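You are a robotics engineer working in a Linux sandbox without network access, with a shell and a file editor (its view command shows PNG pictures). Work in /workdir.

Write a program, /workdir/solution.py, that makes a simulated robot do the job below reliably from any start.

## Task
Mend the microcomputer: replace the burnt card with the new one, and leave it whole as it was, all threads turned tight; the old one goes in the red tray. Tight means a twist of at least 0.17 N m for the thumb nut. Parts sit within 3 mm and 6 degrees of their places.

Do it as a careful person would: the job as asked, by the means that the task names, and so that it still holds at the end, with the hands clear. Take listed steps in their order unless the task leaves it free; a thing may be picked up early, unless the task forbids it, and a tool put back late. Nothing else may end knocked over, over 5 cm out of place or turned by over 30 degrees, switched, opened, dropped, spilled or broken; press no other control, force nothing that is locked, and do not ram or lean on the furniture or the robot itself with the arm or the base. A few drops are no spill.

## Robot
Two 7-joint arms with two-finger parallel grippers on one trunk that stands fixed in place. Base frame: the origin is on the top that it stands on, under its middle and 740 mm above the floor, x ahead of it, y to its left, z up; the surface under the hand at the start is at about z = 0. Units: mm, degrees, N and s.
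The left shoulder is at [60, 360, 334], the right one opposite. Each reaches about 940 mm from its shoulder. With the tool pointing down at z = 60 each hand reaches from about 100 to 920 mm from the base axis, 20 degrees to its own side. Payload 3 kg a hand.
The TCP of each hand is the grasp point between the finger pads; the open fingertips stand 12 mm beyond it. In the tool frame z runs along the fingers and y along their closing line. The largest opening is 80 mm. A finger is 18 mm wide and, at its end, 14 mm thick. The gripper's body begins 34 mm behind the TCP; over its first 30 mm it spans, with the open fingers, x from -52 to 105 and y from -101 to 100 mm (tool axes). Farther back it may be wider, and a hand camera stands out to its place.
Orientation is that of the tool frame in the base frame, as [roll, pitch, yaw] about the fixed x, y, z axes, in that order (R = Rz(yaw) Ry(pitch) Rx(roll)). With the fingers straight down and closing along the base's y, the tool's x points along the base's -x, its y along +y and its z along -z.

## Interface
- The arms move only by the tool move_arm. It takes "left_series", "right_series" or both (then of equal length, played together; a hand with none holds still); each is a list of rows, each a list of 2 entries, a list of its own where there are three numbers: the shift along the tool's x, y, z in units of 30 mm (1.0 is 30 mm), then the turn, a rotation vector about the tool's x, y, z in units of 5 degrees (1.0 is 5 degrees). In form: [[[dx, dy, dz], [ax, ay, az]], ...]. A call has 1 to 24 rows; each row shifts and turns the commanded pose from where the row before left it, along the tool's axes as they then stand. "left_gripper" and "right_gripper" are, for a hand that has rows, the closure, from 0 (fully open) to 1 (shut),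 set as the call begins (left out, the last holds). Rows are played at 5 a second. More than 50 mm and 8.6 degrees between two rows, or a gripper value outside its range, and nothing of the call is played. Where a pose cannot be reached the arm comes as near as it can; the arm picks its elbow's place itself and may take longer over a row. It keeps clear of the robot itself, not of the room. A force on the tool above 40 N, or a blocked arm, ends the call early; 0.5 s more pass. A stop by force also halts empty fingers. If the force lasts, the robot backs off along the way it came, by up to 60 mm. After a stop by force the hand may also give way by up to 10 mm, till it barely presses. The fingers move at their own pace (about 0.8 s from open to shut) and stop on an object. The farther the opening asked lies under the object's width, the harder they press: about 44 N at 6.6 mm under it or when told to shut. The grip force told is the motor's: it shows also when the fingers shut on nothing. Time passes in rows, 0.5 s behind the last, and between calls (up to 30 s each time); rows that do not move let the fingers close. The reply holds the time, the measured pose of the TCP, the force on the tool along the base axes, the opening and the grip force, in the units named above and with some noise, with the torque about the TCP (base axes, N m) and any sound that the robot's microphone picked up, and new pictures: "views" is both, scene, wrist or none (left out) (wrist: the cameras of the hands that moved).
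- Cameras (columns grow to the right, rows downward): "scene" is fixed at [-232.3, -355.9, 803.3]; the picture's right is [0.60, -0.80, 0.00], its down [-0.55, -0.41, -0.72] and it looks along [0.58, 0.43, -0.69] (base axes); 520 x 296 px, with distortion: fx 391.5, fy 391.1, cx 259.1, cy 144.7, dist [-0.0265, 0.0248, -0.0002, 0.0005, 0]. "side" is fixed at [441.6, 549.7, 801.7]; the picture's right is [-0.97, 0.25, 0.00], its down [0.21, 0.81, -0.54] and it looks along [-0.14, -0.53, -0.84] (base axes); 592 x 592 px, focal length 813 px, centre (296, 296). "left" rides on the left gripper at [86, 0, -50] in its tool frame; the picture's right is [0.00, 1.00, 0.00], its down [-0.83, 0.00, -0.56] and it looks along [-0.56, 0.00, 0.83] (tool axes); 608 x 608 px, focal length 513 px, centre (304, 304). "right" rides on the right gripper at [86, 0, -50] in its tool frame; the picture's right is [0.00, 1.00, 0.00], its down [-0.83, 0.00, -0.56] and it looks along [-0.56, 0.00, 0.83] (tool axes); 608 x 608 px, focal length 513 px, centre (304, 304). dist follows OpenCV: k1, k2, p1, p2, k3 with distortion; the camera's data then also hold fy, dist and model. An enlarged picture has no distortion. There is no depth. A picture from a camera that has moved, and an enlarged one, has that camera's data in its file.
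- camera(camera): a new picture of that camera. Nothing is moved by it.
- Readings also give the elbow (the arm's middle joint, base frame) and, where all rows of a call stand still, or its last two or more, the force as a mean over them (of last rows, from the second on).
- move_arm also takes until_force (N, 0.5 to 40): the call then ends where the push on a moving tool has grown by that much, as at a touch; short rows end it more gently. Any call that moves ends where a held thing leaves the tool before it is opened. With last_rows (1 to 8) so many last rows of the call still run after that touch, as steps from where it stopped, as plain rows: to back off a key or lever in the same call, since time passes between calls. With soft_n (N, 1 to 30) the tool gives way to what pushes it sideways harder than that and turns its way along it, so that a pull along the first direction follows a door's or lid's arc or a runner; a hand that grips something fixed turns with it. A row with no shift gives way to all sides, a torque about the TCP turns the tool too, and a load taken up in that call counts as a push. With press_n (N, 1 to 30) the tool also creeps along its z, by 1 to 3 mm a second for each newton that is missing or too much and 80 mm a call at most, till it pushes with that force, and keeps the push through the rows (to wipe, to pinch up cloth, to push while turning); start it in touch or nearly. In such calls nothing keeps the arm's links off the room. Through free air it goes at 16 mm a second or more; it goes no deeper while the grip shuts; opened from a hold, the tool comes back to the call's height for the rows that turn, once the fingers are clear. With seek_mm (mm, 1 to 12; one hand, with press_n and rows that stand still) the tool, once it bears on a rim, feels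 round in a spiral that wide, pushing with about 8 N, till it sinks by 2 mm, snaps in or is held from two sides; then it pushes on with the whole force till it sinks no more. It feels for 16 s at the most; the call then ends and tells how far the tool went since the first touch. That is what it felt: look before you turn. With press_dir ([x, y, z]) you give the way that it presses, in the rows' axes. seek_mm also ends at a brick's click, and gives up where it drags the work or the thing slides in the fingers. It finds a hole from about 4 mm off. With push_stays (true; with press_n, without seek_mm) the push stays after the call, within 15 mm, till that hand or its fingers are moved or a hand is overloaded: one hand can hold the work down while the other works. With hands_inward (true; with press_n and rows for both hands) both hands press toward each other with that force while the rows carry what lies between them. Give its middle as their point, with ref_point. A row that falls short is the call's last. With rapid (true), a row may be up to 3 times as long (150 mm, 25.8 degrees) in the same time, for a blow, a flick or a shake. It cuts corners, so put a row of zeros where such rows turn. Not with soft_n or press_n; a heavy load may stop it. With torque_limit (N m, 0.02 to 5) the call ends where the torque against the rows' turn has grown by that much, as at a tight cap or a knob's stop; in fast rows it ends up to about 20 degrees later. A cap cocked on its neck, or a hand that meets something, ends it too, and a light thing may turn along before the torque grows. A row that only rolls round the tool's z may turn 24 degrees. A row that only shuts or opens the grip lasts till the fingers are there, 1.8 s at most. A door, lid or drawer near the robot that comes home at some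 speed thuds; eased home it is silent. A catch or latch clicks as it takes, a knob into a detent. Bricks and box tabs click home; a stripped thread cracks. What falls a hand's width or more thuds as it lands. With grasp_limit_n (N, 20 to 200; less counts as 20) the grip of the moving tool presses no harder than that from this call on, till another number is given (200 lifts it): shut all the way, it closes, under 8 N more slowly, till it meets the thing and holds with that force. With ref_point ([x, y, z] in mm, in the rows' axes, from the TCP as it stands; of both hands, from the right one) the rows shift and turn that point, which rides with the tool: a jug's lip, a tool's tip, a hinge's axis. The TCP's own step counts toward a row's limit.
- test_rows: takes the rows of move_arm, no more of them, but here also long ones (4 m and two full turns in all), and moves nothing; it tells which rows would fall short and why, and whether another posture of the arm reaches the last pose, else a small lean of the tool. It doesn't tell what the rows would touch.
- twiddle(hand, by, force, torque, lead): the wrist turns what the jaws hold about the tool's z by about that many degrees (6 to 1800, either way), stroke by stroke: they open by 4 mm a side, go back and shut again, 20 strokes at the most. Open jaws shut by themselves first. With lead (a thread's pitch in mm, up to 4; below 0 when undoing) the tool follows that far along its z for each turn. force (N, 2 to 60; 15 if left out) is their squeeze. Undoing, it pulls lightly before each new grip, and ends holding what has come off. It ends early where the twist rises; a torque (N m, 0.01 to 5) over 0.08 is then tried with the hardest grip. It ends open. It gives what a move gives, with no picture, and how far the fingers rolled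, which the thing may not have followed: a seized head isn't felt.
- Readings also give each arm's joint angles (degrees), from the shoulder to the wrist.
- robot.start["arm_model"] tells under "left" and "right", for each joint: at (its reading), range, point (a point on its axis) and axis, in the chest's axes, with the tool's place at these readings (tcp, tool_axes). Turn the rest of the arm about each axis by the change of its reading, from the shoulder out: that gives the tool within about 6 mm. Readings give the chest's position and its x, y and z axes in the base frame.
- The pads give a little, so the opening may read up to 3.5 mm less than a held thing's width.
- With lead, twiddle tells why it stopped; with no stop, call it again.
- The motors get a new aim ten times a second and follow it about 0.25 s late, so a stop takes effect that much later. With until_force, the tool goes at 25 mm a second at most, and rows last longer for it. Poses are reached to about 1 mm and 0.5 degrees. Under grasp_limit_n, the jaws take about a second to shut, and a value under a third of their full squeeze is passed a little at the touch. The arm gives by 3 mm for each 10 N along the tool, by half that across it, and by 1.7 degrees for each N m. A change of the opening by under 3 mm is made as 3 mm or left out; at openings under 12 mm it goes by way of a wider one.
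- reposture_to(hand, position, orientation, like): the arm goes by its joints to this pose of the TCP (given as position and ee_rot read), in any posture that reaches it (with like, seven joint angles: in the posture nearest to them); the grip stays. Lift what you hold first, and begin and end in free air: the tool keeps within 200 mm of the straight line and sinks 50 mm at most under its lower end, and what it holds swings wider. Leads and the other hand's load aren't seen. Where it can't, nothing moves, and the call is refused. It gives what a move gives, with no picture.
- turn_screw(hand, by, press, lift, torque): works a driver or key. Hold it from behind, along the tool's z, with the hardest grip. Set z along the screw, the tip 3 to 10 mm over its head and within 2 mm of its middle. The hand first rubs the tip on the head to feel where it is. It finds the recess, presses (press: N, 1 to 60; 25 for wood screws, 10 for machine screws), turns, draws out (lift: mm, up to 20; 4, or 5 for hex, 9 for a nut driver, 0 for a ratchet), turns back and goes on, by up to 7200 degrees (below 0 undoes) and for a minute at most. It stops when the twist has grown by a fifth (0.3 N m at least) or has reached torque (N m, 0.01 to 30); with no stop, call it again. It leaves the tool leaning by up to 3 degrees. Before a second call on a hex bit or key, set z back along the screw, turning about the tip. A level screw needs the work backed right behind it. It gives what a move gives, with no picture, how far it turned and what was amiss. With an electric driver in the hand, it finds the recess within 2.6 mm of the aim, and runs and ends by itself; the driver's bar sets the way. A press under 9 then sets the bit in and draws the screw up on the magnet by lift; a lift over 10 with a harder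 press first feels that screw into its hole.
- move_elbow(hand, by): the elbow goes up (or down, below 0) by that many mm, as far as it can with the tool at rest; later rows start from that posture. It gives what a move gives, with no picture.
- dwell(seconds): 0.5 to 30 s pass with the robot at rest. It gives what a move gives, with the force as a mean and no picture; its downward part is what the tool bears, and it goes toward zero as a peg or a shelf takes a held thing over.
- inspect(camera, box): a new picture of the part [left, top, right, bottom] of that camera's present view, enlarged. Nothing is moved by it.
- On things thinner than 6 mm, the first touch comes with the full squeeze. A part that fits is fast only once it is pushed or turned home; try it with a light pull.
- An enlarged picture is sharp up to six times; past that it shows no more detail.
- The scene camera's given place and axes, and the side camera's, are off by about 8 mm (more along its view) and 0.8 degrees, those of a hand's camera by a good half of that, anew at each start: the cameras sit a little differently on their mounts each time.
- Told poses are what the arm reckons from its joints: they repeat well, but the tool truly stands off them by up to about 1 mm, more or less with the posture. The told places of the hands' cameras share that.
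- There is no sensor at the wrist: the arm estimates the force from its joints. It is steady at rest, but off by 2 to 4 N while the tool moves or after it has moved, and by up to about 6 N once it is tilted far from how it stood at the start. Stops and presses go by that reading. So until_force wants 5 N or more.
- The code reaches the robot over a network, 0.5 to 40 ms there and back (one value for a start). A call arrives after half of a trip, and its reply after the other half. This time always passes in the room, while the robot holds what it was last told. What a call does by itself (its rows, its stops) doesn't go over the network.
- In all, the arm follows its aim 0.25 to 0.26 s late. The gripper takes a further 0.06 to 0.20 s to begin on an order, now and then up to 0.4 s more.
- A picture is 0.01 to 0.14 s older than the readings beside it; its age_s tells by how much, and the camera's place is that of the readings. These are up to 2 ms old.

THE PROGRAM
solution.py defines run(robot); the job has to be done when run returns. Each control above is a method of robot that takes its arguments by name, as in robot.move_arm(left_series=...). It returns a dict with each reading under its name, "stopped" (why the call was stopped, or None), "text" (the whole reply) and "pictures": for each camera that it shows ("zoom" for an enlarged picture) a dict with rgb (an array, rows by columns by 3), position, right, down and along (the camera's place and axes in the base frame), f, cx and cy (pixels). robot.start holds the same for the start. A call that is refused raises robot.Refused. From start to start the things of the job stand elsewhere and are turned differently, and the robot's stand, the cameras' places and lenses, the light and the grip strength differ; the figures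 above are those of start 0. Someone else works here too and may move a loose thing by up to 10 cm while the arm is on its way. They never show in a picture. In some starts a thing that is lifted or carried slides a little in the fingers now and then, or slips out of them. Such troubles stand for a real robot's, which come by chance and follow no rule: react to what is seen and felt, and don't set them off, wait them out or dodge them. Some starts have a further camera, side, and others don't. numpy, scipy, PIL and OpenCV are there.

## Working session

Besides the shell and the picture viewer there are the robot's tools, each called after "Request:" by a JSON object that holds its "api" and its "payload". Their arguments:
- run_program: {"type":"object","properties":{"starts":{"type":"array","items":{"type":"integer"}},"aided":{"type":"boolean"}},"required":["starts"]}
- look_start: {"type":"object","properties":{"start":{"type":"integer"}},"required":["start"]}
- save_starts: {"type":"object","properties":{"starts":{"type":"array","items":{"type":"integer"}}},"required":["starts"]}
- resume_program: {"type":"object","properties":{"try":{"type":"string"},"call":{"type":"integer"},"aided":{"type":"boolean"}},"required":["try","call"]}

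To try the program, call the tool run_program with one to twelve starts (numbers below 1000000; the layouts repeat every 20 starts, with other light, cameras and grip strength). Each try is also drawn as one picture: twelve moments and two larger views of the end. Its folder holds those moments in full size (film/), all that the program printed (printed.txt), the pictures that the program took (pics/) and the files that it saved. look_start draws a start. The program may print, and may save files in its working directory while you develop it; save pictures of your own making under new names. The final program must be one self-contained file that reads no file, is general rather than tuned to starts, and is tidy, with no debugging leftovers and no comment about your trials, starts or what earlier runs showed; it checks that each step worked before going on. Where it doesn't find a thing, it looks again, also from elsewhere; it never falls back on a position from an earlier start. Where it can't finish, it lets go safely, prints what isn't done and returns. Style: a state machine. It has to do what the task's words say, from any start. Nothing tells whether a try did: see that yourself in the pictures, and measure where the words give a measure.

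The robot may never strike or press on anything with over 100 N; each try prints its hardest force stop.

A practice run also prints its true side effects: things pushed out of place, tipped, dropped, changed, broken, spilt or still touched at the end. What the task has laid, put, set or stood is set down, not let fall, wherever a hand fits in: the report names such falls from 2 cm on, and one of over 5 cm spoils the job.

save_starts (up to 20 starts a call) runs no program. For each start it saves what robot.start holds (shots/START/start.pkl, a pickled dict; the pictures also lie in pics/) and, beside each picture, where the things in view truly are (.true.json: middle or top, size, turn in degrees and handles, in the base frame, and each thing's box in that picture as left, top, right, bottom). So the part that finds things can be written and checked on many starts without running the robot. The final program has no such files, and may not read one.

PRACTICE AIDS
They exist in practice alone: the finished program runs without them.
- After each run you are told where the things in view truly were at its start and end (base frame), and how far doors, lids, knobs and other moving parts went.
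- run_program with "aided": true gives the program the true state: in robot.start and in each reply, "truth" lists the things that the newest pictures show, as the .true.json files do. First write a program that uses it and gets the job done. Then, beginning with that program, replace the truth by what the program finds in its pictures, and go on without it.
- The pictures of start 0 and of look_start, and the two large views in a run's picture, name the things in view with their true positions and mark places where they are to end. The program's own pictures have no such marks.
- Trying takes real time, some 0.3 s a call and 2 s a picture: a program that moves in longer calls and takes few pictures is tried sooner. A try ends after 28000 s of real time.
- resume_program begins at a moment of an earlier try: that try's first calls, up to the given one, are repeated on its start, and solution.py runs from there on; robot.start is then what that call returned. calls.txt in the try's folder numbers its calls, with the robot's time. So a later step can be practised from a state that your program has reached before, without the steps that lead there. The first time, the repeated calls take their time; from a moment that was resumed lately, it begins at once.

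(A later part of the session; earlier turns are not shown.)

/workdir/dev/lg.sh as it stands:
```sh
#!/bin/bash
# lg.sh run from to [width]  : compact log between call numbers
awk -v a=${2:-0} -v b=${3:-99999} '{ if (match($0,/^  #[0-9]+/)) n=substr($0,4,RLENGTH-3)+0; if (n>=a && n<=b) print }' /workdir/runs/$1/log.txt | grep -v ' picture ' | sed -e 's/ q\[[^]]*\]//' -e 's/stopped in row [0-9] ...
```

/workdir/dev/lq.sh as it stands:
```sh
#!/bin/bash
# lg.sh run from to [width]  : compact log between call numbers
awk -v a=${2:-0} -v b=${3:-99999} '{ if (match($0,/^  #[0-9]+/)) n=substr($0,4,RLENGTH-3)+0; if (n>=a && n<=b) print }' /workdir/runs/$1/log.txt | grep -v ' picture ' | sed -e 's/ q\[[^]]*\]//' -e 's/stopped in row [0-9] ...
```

```bash
cd /workdir/dev; ./lq.sh 019_start78 190 216 150 | head -42; echo ......; ./lq.sh 019_start80 236 270 150 | cut -c1-130 | head -60
```

```text
examine burnt card [243.03  -9.88  15.  ] 1.39 [246.74 -32.05 33.87 | -64.53 -0.01 27]
TRUE burnt card [261.1 -60.2  18.8] err [ 0.1  0.8 -0.2] yaw 27.0/-63.0 tilt 64.5/65
grip left 34.3 [250.23 -38.91 45.60 | 179.99 -25.47 117.01]
#191 t358.6 L travel<take<scrap p[258.7 -56.1 149.3] y-62.9 F[-2.2, 2.9, 2.2] T-0.07 w52.1 
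#192 t359.9 L go<travel<take p[258.3 -56.1 85.9] y-62.9 F[-1.1, 3.2, 0.7] T0.04 w52.1 
TRUE burnt card [261.  -60.2  18.8] err [-0.   0.8 -0.2] yaw 26.9/-63.0 tilt 64.6/65
#194 t360.8 L go<grasp<take p[256.9 -52.3 77.5] y-63.4 F[-1.8, 2.7, 0.8] T-0.04 w52.1 
#195 t362.5 L feel<grasp<take p[251.7 -41.0 51.1] y-63.0 F[-1.0, 1.7, 0.8] T-0.04 w52.1 
#196 t364.0 L feel<grasp<take p[250.3 -38.8 45.7] y-63.0 F[-1.8, 1.3, 0.2] T-0.02 w52.1 
#197 t365.1 L shut<grasp<take p[250.3 -38.9 45.9] y-63.0 F[-2.3, 2.2, 1.4] T-0.08 w34.7 
#198 t369.4 L feel<lift<take p[250.1 -39.1 90.3] y-63.0 F[-1.1, 0.7, -1.1] T-0.23 w34.7 
hold [1.91 0.64 14.13 | 90.41 0.47 89.52] lean 89.6 share 0.85
TRUE burnt card [261.9 -59.7  63.1] err [ 0.9  1.3 -0.9] yaw 27.2/-63.0 tilt 64.2/65
lay [289.32 -79.70 22.60 | 180 15 38.24]
#200 t373.7 L travel<scrap p[288.8 -79.9 103.3] y-141.5 F[-0.2, 1.0, 0.5] T0.08 w34.7 
#201 t375.8 L go<descend<travel p[289.2 -80.0 67.4] y-142.0 F[-0.3, 0.6, -0.4] T0.19 w34.7 
TRUE red tray [ 264.2 -103.     4. ] err [-0.8 -0.   0. ] yaw 26.8/117.0 tilt 0.0/None
#203 t376.9 L feel<lower<scrap p[289.2 -80.0 64.0] y-141.9 F[0.7, -0.5, -0.5] T0.02 w34.7 TOUCH
TROUBLE lay the burnt card in the tray something was in the way of the burnt card
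#204 t381.1 L feel<lift<back_off p[289.5 -79.5 107.8] y-141.9 F[-0.5, 0.3, -1.9] T0.14 w34.7 
hold [1.38 0.19 14.70 | 89.26 0.61 89] lean 90.7 share 0.84
TRUE burnt card [ 261.5 -102.4  102.7] err [-0.5 -1.4 -0.3] yaw -50.8/38.0 tilt 105.6/105
STATE lay the burnt card in the tray call 205
lay [291.65 -81.52 22.99 | 180 15 36.80]
#206 t382.8 L travel<scrap p[292.5 -81.7 107.4] y-143.3 F[2.0, -0.4, 0.1] T-0.04 w34.7 
#207 t384.9 L go<descend<travel p[290.7 -81.7 68.1] y-143.2 F[0.7, 2.2, -0.2] T0.23 w34.7 
TRUE red tray [ 264.2 -103.1    4. ] err [-0.8 -0.1  0. ] yaw 26.8/117.0 tilt 0.0/None
#209 t386.1 L feel<lower<scrap p[291.9 -82.5 63.9] y-142.9 F[0.4, -1.5, 0.1] T-0.02 w34.7 TOUCH
TROUBLE lay the burnt card in the tray something was in the way of the burnt card
#210 t390.4 L feel<lift<back_off p[291.2 -81.5 108.5] y-143.0 F[-0.9, 0.3, -1.0] T0.09 w34.7 
hold [1.09 0.23 15.28 | 88.96 0.85 88.49] lean 91.0 share 0.84
TRUE burnt card [ 262.7 -104.4  103.2] err [-0.3 -1.4 -0.8] yaw -51.3/37.0 tilt 106.1/105
STATE lay the burnt card in the tray call 211
lay [291.72 -81.13 23.50 | 180 15 36.80]
#212 t392.2 L travel<scrap p[291.5 -81.0 107.0] y-143.5 F[0.3, -1.2, -0.2] T-0.03 w34.7 
#213 t394.4 L go<descend<travel p[291.9 -80.3 68.8] y-143.0 F[-0.3, 0.3, 0.5] T0.21 w34.7 
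TRUE red tray [ 264.4 -102.9    4. ] err [-0.6  0.1  0. ] yaw 26.8/117.0 tilt 0.0/None
#215 t395.6 L feel<lower<scrap p[293.0 -81.4 63.6] y-142.9 F[1.3, 0.7, -0.1] T0.09 w34.7 TOUCH
TROUBLE lay the burnt card in the tray something was in the way of the burnt card
#216 t399.8 L feel<lift<back_off p[292.5 -80.4 107.7] y-143.2 F[-0.8, -0.6, -1.7] T-0.05 w34.7 
......
#236 t449.4 R travel<take<fetch p[277.6 5.5 149.5] y90.4 F[0.1, 0.5, 0.9] T0.13 w51.9 head pan, tilt: [-12.5, 62.4]
TRUE new card [278.2   3.7  67. ] err [ 0.2 -0.3 -0. ] yaw -179.6/-90.0 tilt 0.0/0
#238 t450.6 R go<grasp<take p[278.0 3.5 139.3] y90.4 F[-0.5, 1.4, 0.9] T0.12 w51.9 head pan, tilt: [-12.5, 62.4]
#239 t452.3 R feel<grasp<take p[278.0 3.7 110.3] y90.4 F[-0.4, 0.7, 0.4] T-0.02 w51.9 head pan, tilt: [-12.5, 62.4]
#240 t453.6 R feel<grasp<take p[278.2 4.2 104.7] y90.5 F[0.3, 0.9, 0.5] T-0.11 w51.9 head pan, tilt: [-12.5, 62.4]
#241 t455.2 R shut<grasp<take p[278.3 4.2 104.8] y90.5 F[0.6, 0.9, 0.7] T-0.12 w35.1 head pan, tilt: [-12.5, 62.4]
#242 t459.6 R feel<lift<take p[278.2 4.0 149.7] y90.4 F[0.4, 1.4, -1.0] T-0.22 w35.1 head pan, tilt: [-12.5, 62.4]
hold [-0.34 0.24 3.50 | 179.94 0.19 90.13] lean 0.1 share 0.84
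TRUE new card [277.7   4.3 111.2] err [-0.3  0.3 -0.8] yaw -179.7/-90.0 tilt 0.4/0
spot [260 308 0 | 0 0 0]
routes [282. 304. 304. 302. 304. 304. 304. 302. 304. 518. 415. 488. 489. 293. 292. 302. 411.]
#244 t460.9 R go<rise<travel p[277.9 3.5 191.6] y90.4 F[-0.1, 1.5, 0.5] T-0.19 w35.1 head pan, tilt: [-12.5, 62.4]
#245 t465.2 R travel<touch_bench<put_down p[260.3 308.2 80.7] y0.3 F[-1.1, 1.6, 0.3] T0.01 w35.1 head pan, tilt: [-12.5, 62.4]
#246 t465.9 R go<descend<travel p[259.1 308.0 77.0] y-0.2 F[0.0, 2.3, 1.2] T0.12 w35.1 head pan, tilt: [-12.5, 62.4]
#247 t467.3 R feel<lower<touch_bench p[260.8 307.9 58.0] y-0.1 F[-1.8, 1.0, 0.7] T0.07 w35.1 head pan, tilt: [-12.5, 62.4]
#248 t470.6 R feel<lower<touch_bench p[260.1 308.2 46.5] y-0.0 F[-0.5, 2.8, 0.8] T0.19 w35.1 head pan, tilt: [-12.5, 62.4] | TOUCH
TRUE new card [230.8 308.7  21.6] err [-0.2 -0.3 -1.4] yaw 89.7/179.0 tilt 50.1/50
#249 t471.5 R open<release<put_down p[260.2 308.2 46.4] y-0.0 F[-0.5, 2.9, 0.9] T0.2 w52.2 head pan, tilt: [-12.5, 62.4]
#250 t472.6 R go<release<put_down p[294.2 307.6 75.2] y-0.1 F[-1.3, 1.4, -0.6] T0.06 w52.2 head pan, tilt: [-12.5, 62.4]
routes [345. 382. 356. 554. 554. 554. 356. 360. 382. 425. 358. 558. 560. 558. 358. 386. 518.]
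#251 t473.9 R go<rise<travel p[294.1 308.2 149.8] y-0.1 F[-0.8, 2.5, -0.1] T0.11 w52.2 head pan, tilt: [-12.5, 62.4]
#252 t480.7 R travel<views_of<locate p[272.3 272.3 183.5] y120.0 F[-0.4, 1.6, -0.8] T-0.13 w80.0 head pan, tilt: [-12.5, 62.4]
#253 t482.4 R raise_elbow<travel<views_of p[272.6 271.7 183.0] y120.1 F[0.0, 1.8, 0.1] T-0.13 w80.0 right hand out of reach, appro
#255 t484.6 R travel<views_of<locate p[293.6 308.3 182.7] y180.4 F[-1.3, 0.6, -0.2] T0.01 w80.0 head pan, tilt: [-12.5, 62.4]
examine new card [251.49 308.5   38.87] 1.3 [261.50 309.24 4.58 | -86.34 -0.10 -88.88]
TRUE new card [226.6 308.6   2.3] err [-0.4 -0.4 -0.7] yaw -88.9/-179.0 tilt 86.3/86
grip right 82.6 [262.88 309.29 16.01 | -179.90 -16.34 -178.91]
#257 t494.4 R travel<take<fetch p[276.9 310.4 150.6] y14.5 F[0.3, 1.2, -0.5] T-0.02 w51.9 head pan, tilt: [-12.5, 62.4]
#258 t495.4 R travel<take<fetch p[274.8 310.1 149.9] y0.8 F[-0.5, 0.4, 0.2] T-0.01 w51.9 head pan, tilt: [-12.5, 62.4]
#259 t496.9 R go<travel<take p[275.9 310.4 59.8] y0.9 F[-0.8, 0.3, 0.5] T0.05 w51.9 head pan, tilt: [-12.5, 62.4]
TRUE new card [226.8 308.4   2.1] err [-0.2 -0.6 -0.9] yaw -88.9/-179.0 tilt 86.6/86
#261 t498.0 R go<grasp<take p[273.1 308.2 48.3] y1.4 F[-1.1, 1.7, 0.9] T0.21 w51.9 head pan, tilt: [-12.5, 62.4]
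#262 t499.7 R feel<grasp<take p[264.8 310.1 20.9] y0.9 F[-0.4, 1.2, -0.3] T-0.05 w51.9 head pan, tilt: [-12.5, 62.4]
#263 t501.0 R feel<grasp<take p[263.5 308.7 16.1] y1.5 F[-1.1, 2.0, -0.2] T0.12 w51.9 head pan, tilt: [-12.5, 62.4]
#264 t502.0 R shut<grasp<take p[263.6 308.6 16.1] y1.5 F[-1.1, 1.9, 0.0] T0.12 w34.8 head pan, tilt: [-12.5, 62.4]
#265 t504.9 R feel<lift<take p[263.5 308.6 48.9] y1.3 F[-0.7, 1.4, -0.5] T-0.14 w0.0 head pan, tilt: [-12.5, 62.4] | the held thin
TROUBLE put the new card in its slot the new card slipped out of the fingers
#266 t507.5 R feel<back_off p[263.6 308.5 94.0] y1.3 F[-0.3, 1.2, -0.8] T-0.21 w0.0 head pan, tilt: [-12.5, 62.4]
STATE put the new card in its slot call 266
routes [424. 431. 544. 545. 483. 467. 423. 413. 413. 552. 550. 551. 512. 483. 419. 419. 419.]
#267 t509.0 R go<rise<travel p[263.1 308.4 204.2] y1.3 F[-0.4, 1.2, -0.7] T0.06 w0.0 right hand out of reach, approached as far as
#268 t513.9 R go<rise<travel p[263.5 308.3 94.4] y1.4 F[-0.9, 0.9, 1.1] T0.09 w0.0 head pan, tilt: [-12.5, 62.4]
TROUBLE put the new card in its slot the right hand did not get where it was sent
#269 t516.2 R feel<back_off p[263.8 308.0 139.6] y1.4 F[-0.1, 0.6, -1.4] T-0.25 w0.0 head pan, tilt: [-12.5, 62.4]
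#270 t517.0 R go<rise<travel p[263.7 308.1 149.4] y1.3 F[-0.4, 1.2, 0.3] T-0.1 w0.0 head pan, tilt: [-12.5, 62.4]
```

```bash
cd /workdir/dev; wc -l *.py; cat build.py; cat arm.py
```

```text
     1 _t.py
   258 arm.py
    54 base.py
    15 build.py
   110 dbg.py
    26 e1.py
    74 e10.py
    24 e2.py
    43 e3.py
    58 e4.py
    83 e5.py
    26 e6.py
   124 e7.py
   161 e8.py
    60 e9.py
     2 ed.py
    27 h_cards.py
    16 h_drop.py
    26 h_t1.py
   716 job.py
    44 kin.py
    60 lib.py
    71 lidvis.py
    23 mont.py
    10 pe.py
     7 pio.py
     8 pm.py
   102 room.py
    14 sm.py
    11 t1.py
    11 t2.py
    25 t3.py
    47 t4.py
    12 t5.py
    11 t6.py
    25 t7.py
   347 things.py
    39 tools.py
   346 vis.py
   282 vis_old.py
  3399 total
import sys,re,pickle,base64,py_compile
a=sys.argv[1:]
parts=open('/workdir/dev/parts').read().split()
src=''.join(open('/workdir/dev/'+f).read() for f in parts)
if a[:1]==['final']:
    src=''.join(l for l in src.splitlines(True) if not l.rstrip().endswith('#dev'))
else:
    src+=open('/workdir/dev/dbg.py').read()
    for x in a:
        if x.endswith('.py'): src+='\n\n'+open(x).read()
        if x.endswith('.bin'):
            st=pickle.load(open('/workdir/shots/0/start.pkl','rb')); st.pop('pictures',None)
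            src+="\nBLOB = %r\n"%base64.b64encode(pickle.dumps((open(x,'rb').read(),st))).decode()
open('/workdir/solution.py','w').write(src)
compile(src,'solution.py','exec'); print(len(src.splitlines()),'lines')


POINT_DOWN = turn('y', 180)
STILL = [[0, 0, 0], [0, 0, 0]]
FINGERTIP, EYE = 13.3, np.array([86, 0, -50])
HAND_BODY = np.vstack([block((-20, 20), (-101, 101), (-34, -34), 20), block((-52, -52), (-18, 18), (-85, -45), 20),
                       block((66, 110), (-24, 24), (-62, -36), 26), block((-30, 30), (-101, 101), (-100, -100), 40)]
                      + [arc((0, 0, z), radius, count=16).points for radius, z in ((88, -105), (70, -170), (70, -250))])


class Trouble(Exception):
    """A step did not go as it should."""


def hand_pose(x, y, z, yaw=0.0, tilt=0.0):
    """Fingers down; at yaw 0 they close along y. A tilt of 34 makes the camera look straight down."""
    return pose((x, y, z), turn('z', yaw) @ POINT_DOWN @ turn('y', tilt))


def lean_of(hold):
    """The tilt of the hand at which a thing held like this is upright."""
    return np.degrees(np.arctan2(hold[0, 2], -hold[2, 2]))


def finger_cloud(opening):
    finger = block((-9, 9), (opening / 2 + 2, opening / 2 + 14), (-8, FINGERTIP), 12)
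    return np.vstack([finger, finger * (1, -1, 1)])


def rubbing(tools, opening, pillars):
    """For each tool pose, how much the fingers meet some pillars (x, y, half length, half width, top) on their way in."""
    swept = block((-9, 9), (opening / 2 - 6, opening / 2 + 14), (-20, FINGERTIP), 3)
    x, y, z = np.moveaxis(carry_each(tools, np.vstack([swept, swept * (1, -1, 1)])), -1, 0)
    gaps = np.min([np.max([np.abs(x - u) - length, np.abs(y - v) - width, z - top], 0) for u, v, length, width, top in pillars], 0)
    return np.sqrt(np.sum(np.maximum(2 - gaps, 0), 1))


class Arm:
    """One arm with its gripper and hand camera. `load` is the thing it holds, `hold` that thing's pose in the tool."""

    def __init__(self, robot, hand):
        self.robot, self.hand = robot, hand
        self.sense = 1 if hand == 'right' else -1
        model = robot.start['arm_model'][hand]
        chest = pose(robot.start['chest position'], np.transpose(robot.start['chest axes']))
        self.pivots, self.axes = carry(chest, model['point']), model['axis'] @ chest[:3, :3].T
        self.home, self.home_angles = chest @ pose(model['tcp'], np.transpose(model['tool_axes'])), model['at']
        self.limits = np.transpose(model['range'])
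        self.shoulder = self.pivots[0, :2]
        self.mount = self.load = self.hold = None
        self.barred, self.twisted = [], False
        self.read(robot.start)

    def read(self, reply):
        self.reply = reply
        self.T = pose(reply[self.hand + '_position'],
                      Rot.from_euler('xyz', reply[self.hand + '_ee_rot'], degrees=True).as_matrix())
        self.width, self.force = reply[self.hand + '_width'], reply[self.hand + '_wrist_force']
        trace(self)  #dev
        if self.load and (self.width < 0.6 * self.load.width or 'left the tool' in (reply['stopped'] or '')):
            thing, self.load = self.load, None
            thing.lose(self.T @ self.hold)
            raise Trouble(f'the {thing.name} slipped out of the fingers')
        return reply['stopped']

    @property
    def z(self):
        return self.T[2, 3]

    @property
    def cloud(self):
        """Points on the hand and its load, in the tool frame."""
        return np.vstack([HAND_BODY, finger_cloud(self.width)] + ([carry(self.hold, self.load.cloud)] if self.load else []))

    def bearing(self, p):
        """Direction and distance of a point from the shoulder's upright axis."""
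        d = np.asarray(p)[..., :2] - self.shoulder
        return np.degrees(np.arctan2(d[..., 1], d[..., 0])), np.hypot(d[..., 0], d[..., 1])

    def roll_range(self, p):
        """The lowest and highest yaw that the wrist allows at a point."""
        middle = self.bearing(p)[0] + 45 * self.sense
        return middle - 140, middle + 140

    def heading(self, T):
        """The yaw of a tool pose, counted so that the wrist never has to pass its stop."""
        middle = np.mean(self.roll_range(T[..., :3, 3]), 0)
        return middle + wrap(np.degrees(np.arctan2(-T[..., 0, 1], T[..., 1, 1])) - middle)

    def strain(self, T):
        """A cost for tool poses near the limits of the arm or near the robot itself; infinite beyond the limits."""
        wrist = T[..., :3, 3] - 207 * T[..., :3, 2]
        radius = self.bearing(wrist)[1]
        outward = np.degrees(np.arcsin(np.sum(T[..., :2, 2] * (wrist[..., :2] - self.shoulder), -1) / radius))
        bend = (radius - 330) / 9 + (wrist[..., 2] - 207) / 7 - outward
        trunk, other = (np.linalg.norm(wrist[..., :2] - place, axis=-1) for place in (0, self.shoulder * (1, -1)))
        roll = np.abs(self.heading(T) - np.mean(self.roll_range(T[..., :3, 3]), 0))
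        cost = (10 * (ramp(radius, 325, 280) + ramp(radius, 690, 760) + ramp(roll, 115, 145)) + roll / 60
                + 20 * (ramp(trunk, 160, 110) + ramp(other, 270, 170) + ramp(bend, 10, -25)))
        return np.where((radius > 280) & (radius < 760) & (roll < 145) & (bend > -28), cost, np.inf)

    def tool_at(self, angles):
        T = pose()
        turns = Rot.from_rotvec(self.axes * np.subtract(angles, self.home_angles)[:, None], degrees=True)
        for pivot, R in zip(self.pivots, turns.as_matrix()):
            T = T @ pose(pivot - R @ pivot, R)
        return T @ self.home

    def posture(self, T):
        """Joint angles that reach a tool pose with the elbow uppermost, or None."""
        if np.isinf(self.strain(T)):
            return None

        def errors(angles):
            miss = inv(T) @ self.tool_at(angles)
            return np.r_[miss[:3, 3], 3 * Rot.from_matrix(miss[:3, :3]).as_rotvec(degrees=True), 0.03 * angles[2]]

        direction = self.bearing(carry(T, (0, 0, -207)))[0]
        start = np.array([self.sense * direction, 0, 0, 130, 0, 50, self.sense * (direction - self.heading(T))])
        low, high = self.limits.copy()
        low[[2, 4, 5]], high[[2, 4]] = (-25, -75, -28), (25, 75)
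        found = least_squares(errors, np.clip(start, low + 1, high - 1), bounds=(low, high), x_scale=30, max_nfev=30)
        return found.x if np.abs(found.fun[:6]).max() < 1 else None

    def reaches(self, T):
        """True if the arm can come down on a pose, and has not failed to get to one like it before."""
        if sum(np.linalg.norm((T - other)[:2, 3]) < 45 and angle_between(T, other) < 22 for other in self.barred) > 1:
            return False
        return self.posture(T) is not None and self.posture(raised(T, 70)) is not None

    def path(self, ends, step, finer=1):
        """Poses along the straight line between two, or along an arc where the line passes too near the shoulder."""
        places = np.array([T[:3, 3] for T in ends])
        yaws = [self.heading(T) for T in ends]
        leans = [turn('z', -yaw) @ T[:3, :3] for yaw, T in zip(yaws, ends)]
        lean = Rot.from_matrix(leans[0].T @ leans[1]).as_rotvec()
        angle = abs(yaws[1] - yaws[0]) + np.degrees(np.linalg.norm(lean))
        count = finer * int(np.ceil(max(np.linalg.norm(places[1] - places[0]) / step, angle / 8.4, 1)))
        points = np.linspace(*places, count + 1)
        directions, radii = self.bearing(places)
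        if self.bearing(points)[1].min() < min(320, *radii) - 2:
            directions, radii = np.radians(np.linspace(*directions, count + 1)), np.linspace(*radii, count + 1)
            points[:, :2] = self.shoulder + radii[:, None] * np.c_[np.cos(directions), np.sin(directions)]
        return np.array([pose(point, turn('z', np.interp(s, (0, 1), yaws)) @ leans[0] @ Rot.from_rotvec(s * lean).as_matrix())
                         for point, s in zip(points, np.linspace(0, 1, count + 1))])

    def play(self, rows, opening=None, **options):
        """Plays rows. Returns why they were stopped, or None."""
        if opening is not None:
            options[self.hand + '_gripper'] = float(1 - opening / 80)
        for start in range(0, len(rows), 24):
            stopped = self.read(self.robot.move_arm(**{self.hand + '_series': rows[start:start + 24]}, **options))
            if stopped or 'out of reach' in self.reply['text']:
                return stopped
        return None

    def rows(self, path, step):
        """The rows that lead from the present pose through all of a path but its first pose."""
        poses, rows = [self.T], []
        for T in path[1:]:
            count = int(np.ceil(max(distance(T, poses[-1]) / (1.3 * step), angle_between(T, poses[-1]) / 8.55))) or 1
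            turned = Rot.from_matrix(poses[-1][:3, :3].T @ T[:3, :3]).as_rotvec() / count
            for point in np.linspace(poses[-1][:3, 3], T[:3, 3], count + 1)[1:]:
                rows.append([(carry(inv(poses[-1]), point) / 30).tolist(), (np.degrees(turned) / 5).tolist()])
                poses.append(pose(point, poses[-1][:3, :3] @ Rot.from_rotvec(turned).as_matrix()))
        return rows

    def follow(self, path, step, **options):
        """Moves along a path. True if something stopped the hand; where the arm falls short, it goes back."""
        if self.play(self.rows(path, step), **options):
            return True
        if distance(self.T, path[-1]) > 8 or angle_between(self.T, path[-1]) > 5:
            self.barred += [path[-1]] * (2 if distance(self.T, path[-1]) < 40 else 1)
            self.twisted = True
            reached = np.argmin([distance(self.T, T) + angle_between(self.T, T) for T in path])
            self.play(self.rows(path[reached::-1], step), until_force=9)
            raise Trouble(f'the {self.hand} hand did not get where it was sent')
        return False

    def go_along(self, path, step, **options):
        if self.follow(path, step, **options):
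            raise Trouble(f'something was in the way of the {self.hand} hand')

    def go(self, goal, step=35.0, **options):
        """Moves through free air."""
        self.go_along(self.path((self.T, goal), step), step, **options)

    def descend(self, goal):
        """Moves toward a pose near things, ready to stop."""
        self.go(goal, 5, until_force=9)

    def settle(self, goal):
        """Comes down on a pose in short moves, each of which corrects what the one before missed."""
        for height in (5, 2, 0):
            self.go(raised(goal, height), 5)

    def feel(self, goal, force=6.0, step=2.0):
        """Moves slowly toward a pose. True if something stopped the hand on the way."""
        return self.follow(self.path((self.T, goal), step), step, until_force=force)

    def ease_on(self, goal, force, step, within):
        """Lowers a load with a hole, feeling round if it bears on the stud. True if it ends this near to the pose."""
        self.feel(goal, force, step)
        if self.z > goal[2, 3] + within:
            self.play([STILL] * 2, press_n=6, seek_mm=3)
        return self.z <= goal[2, 3] + within

    def rise(self, z, step=35.0):
        if self.z < z - 1:
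            self.go(raised(self.T, z - self.z), step)

    def raise_elbow(self):
        """Brings the elbow uppermost again if it has sagged to one side."""
        toward_wrist = self.bearing(carry(self.T, (0, 0, -207)))[0]
        toward_elbow, radius = self.bearing(self.reply[self.hand + '_elbow'])
        if radius * abs(np.sin(np.radians(toward_elbow - toward_wrist))) > 90:
            self.read(self.robot.move_elbow(hand=self.hand, by=300))

    def swing(self, goal):
        """Moves by the joints, high over everything, into the posture with the elbow uppermost."""
        angles = self.posture(goal)
        if angles is None:
            raise Trouble(f'a place is out of the {self.hand} arm\'s reach')
        self.read(self.robot.reposture_to(
            hand=self.hand, position=goal[:3, 3].tolist(), like=angles.tolist(),
            orientation=Rot.from_matrix(goal[:3, :3]).as_euler('xyz', degrees=True).tolist()))
        self.twisted = False

    def round_shoulder(self, direction, radius):
        x, y = self.shoulder + radius * turn('z', direction * self.sense)[:2, 0]
        return hand_pose(x, y, 400, direction * self.sense)

    def stand_by(self):
        """Swings the raised arm out to its own side, out of the other's way."""
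        self.swing(self.round_shoulder(0, 380))
        self.swing(self.round_shoulder(-85, 590))

    def roll_to(self, yaw, **options):
        """Turns about the fingers' axis. Returns why it was stopped, or None."""
        degrees = self.heading(self.T) - yaw
        count = int(np.ceil(abs(degrees) / 23.9)) or 1
        return self.play([[[0, 0, 0], [0, 0, degrees / count / 5]]] * count, **options)

    def open(self, opening):
        self.load = None
        self.play([STILL], opening)

    def shut(self, thing):
        """Grips a thing. True if the fingers stopped at about its width."""
        self.play([STILL], 0, grasp_limit_n=thing.squeeze)
        return 0.6 * thing.width < self.width < thing.width + 4

    def look(self, at_load=False):
        """A new picture, in which the fingers count as screens; so does the load, unless it is what is looked at."""
        screens = [(FINGER, self.T @ pose(R=turn('z', side)) @ pose((0, self.width / 2, 0))) for side in (0, 180)]
        if self.load and not at_load:
            screens += [(solid, self.T @ self.hold) for solid in self.load.solids]
        return View(self.robot.camera(camera=self.hand)['pictures'][self.hand], self.mount, screens)
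```

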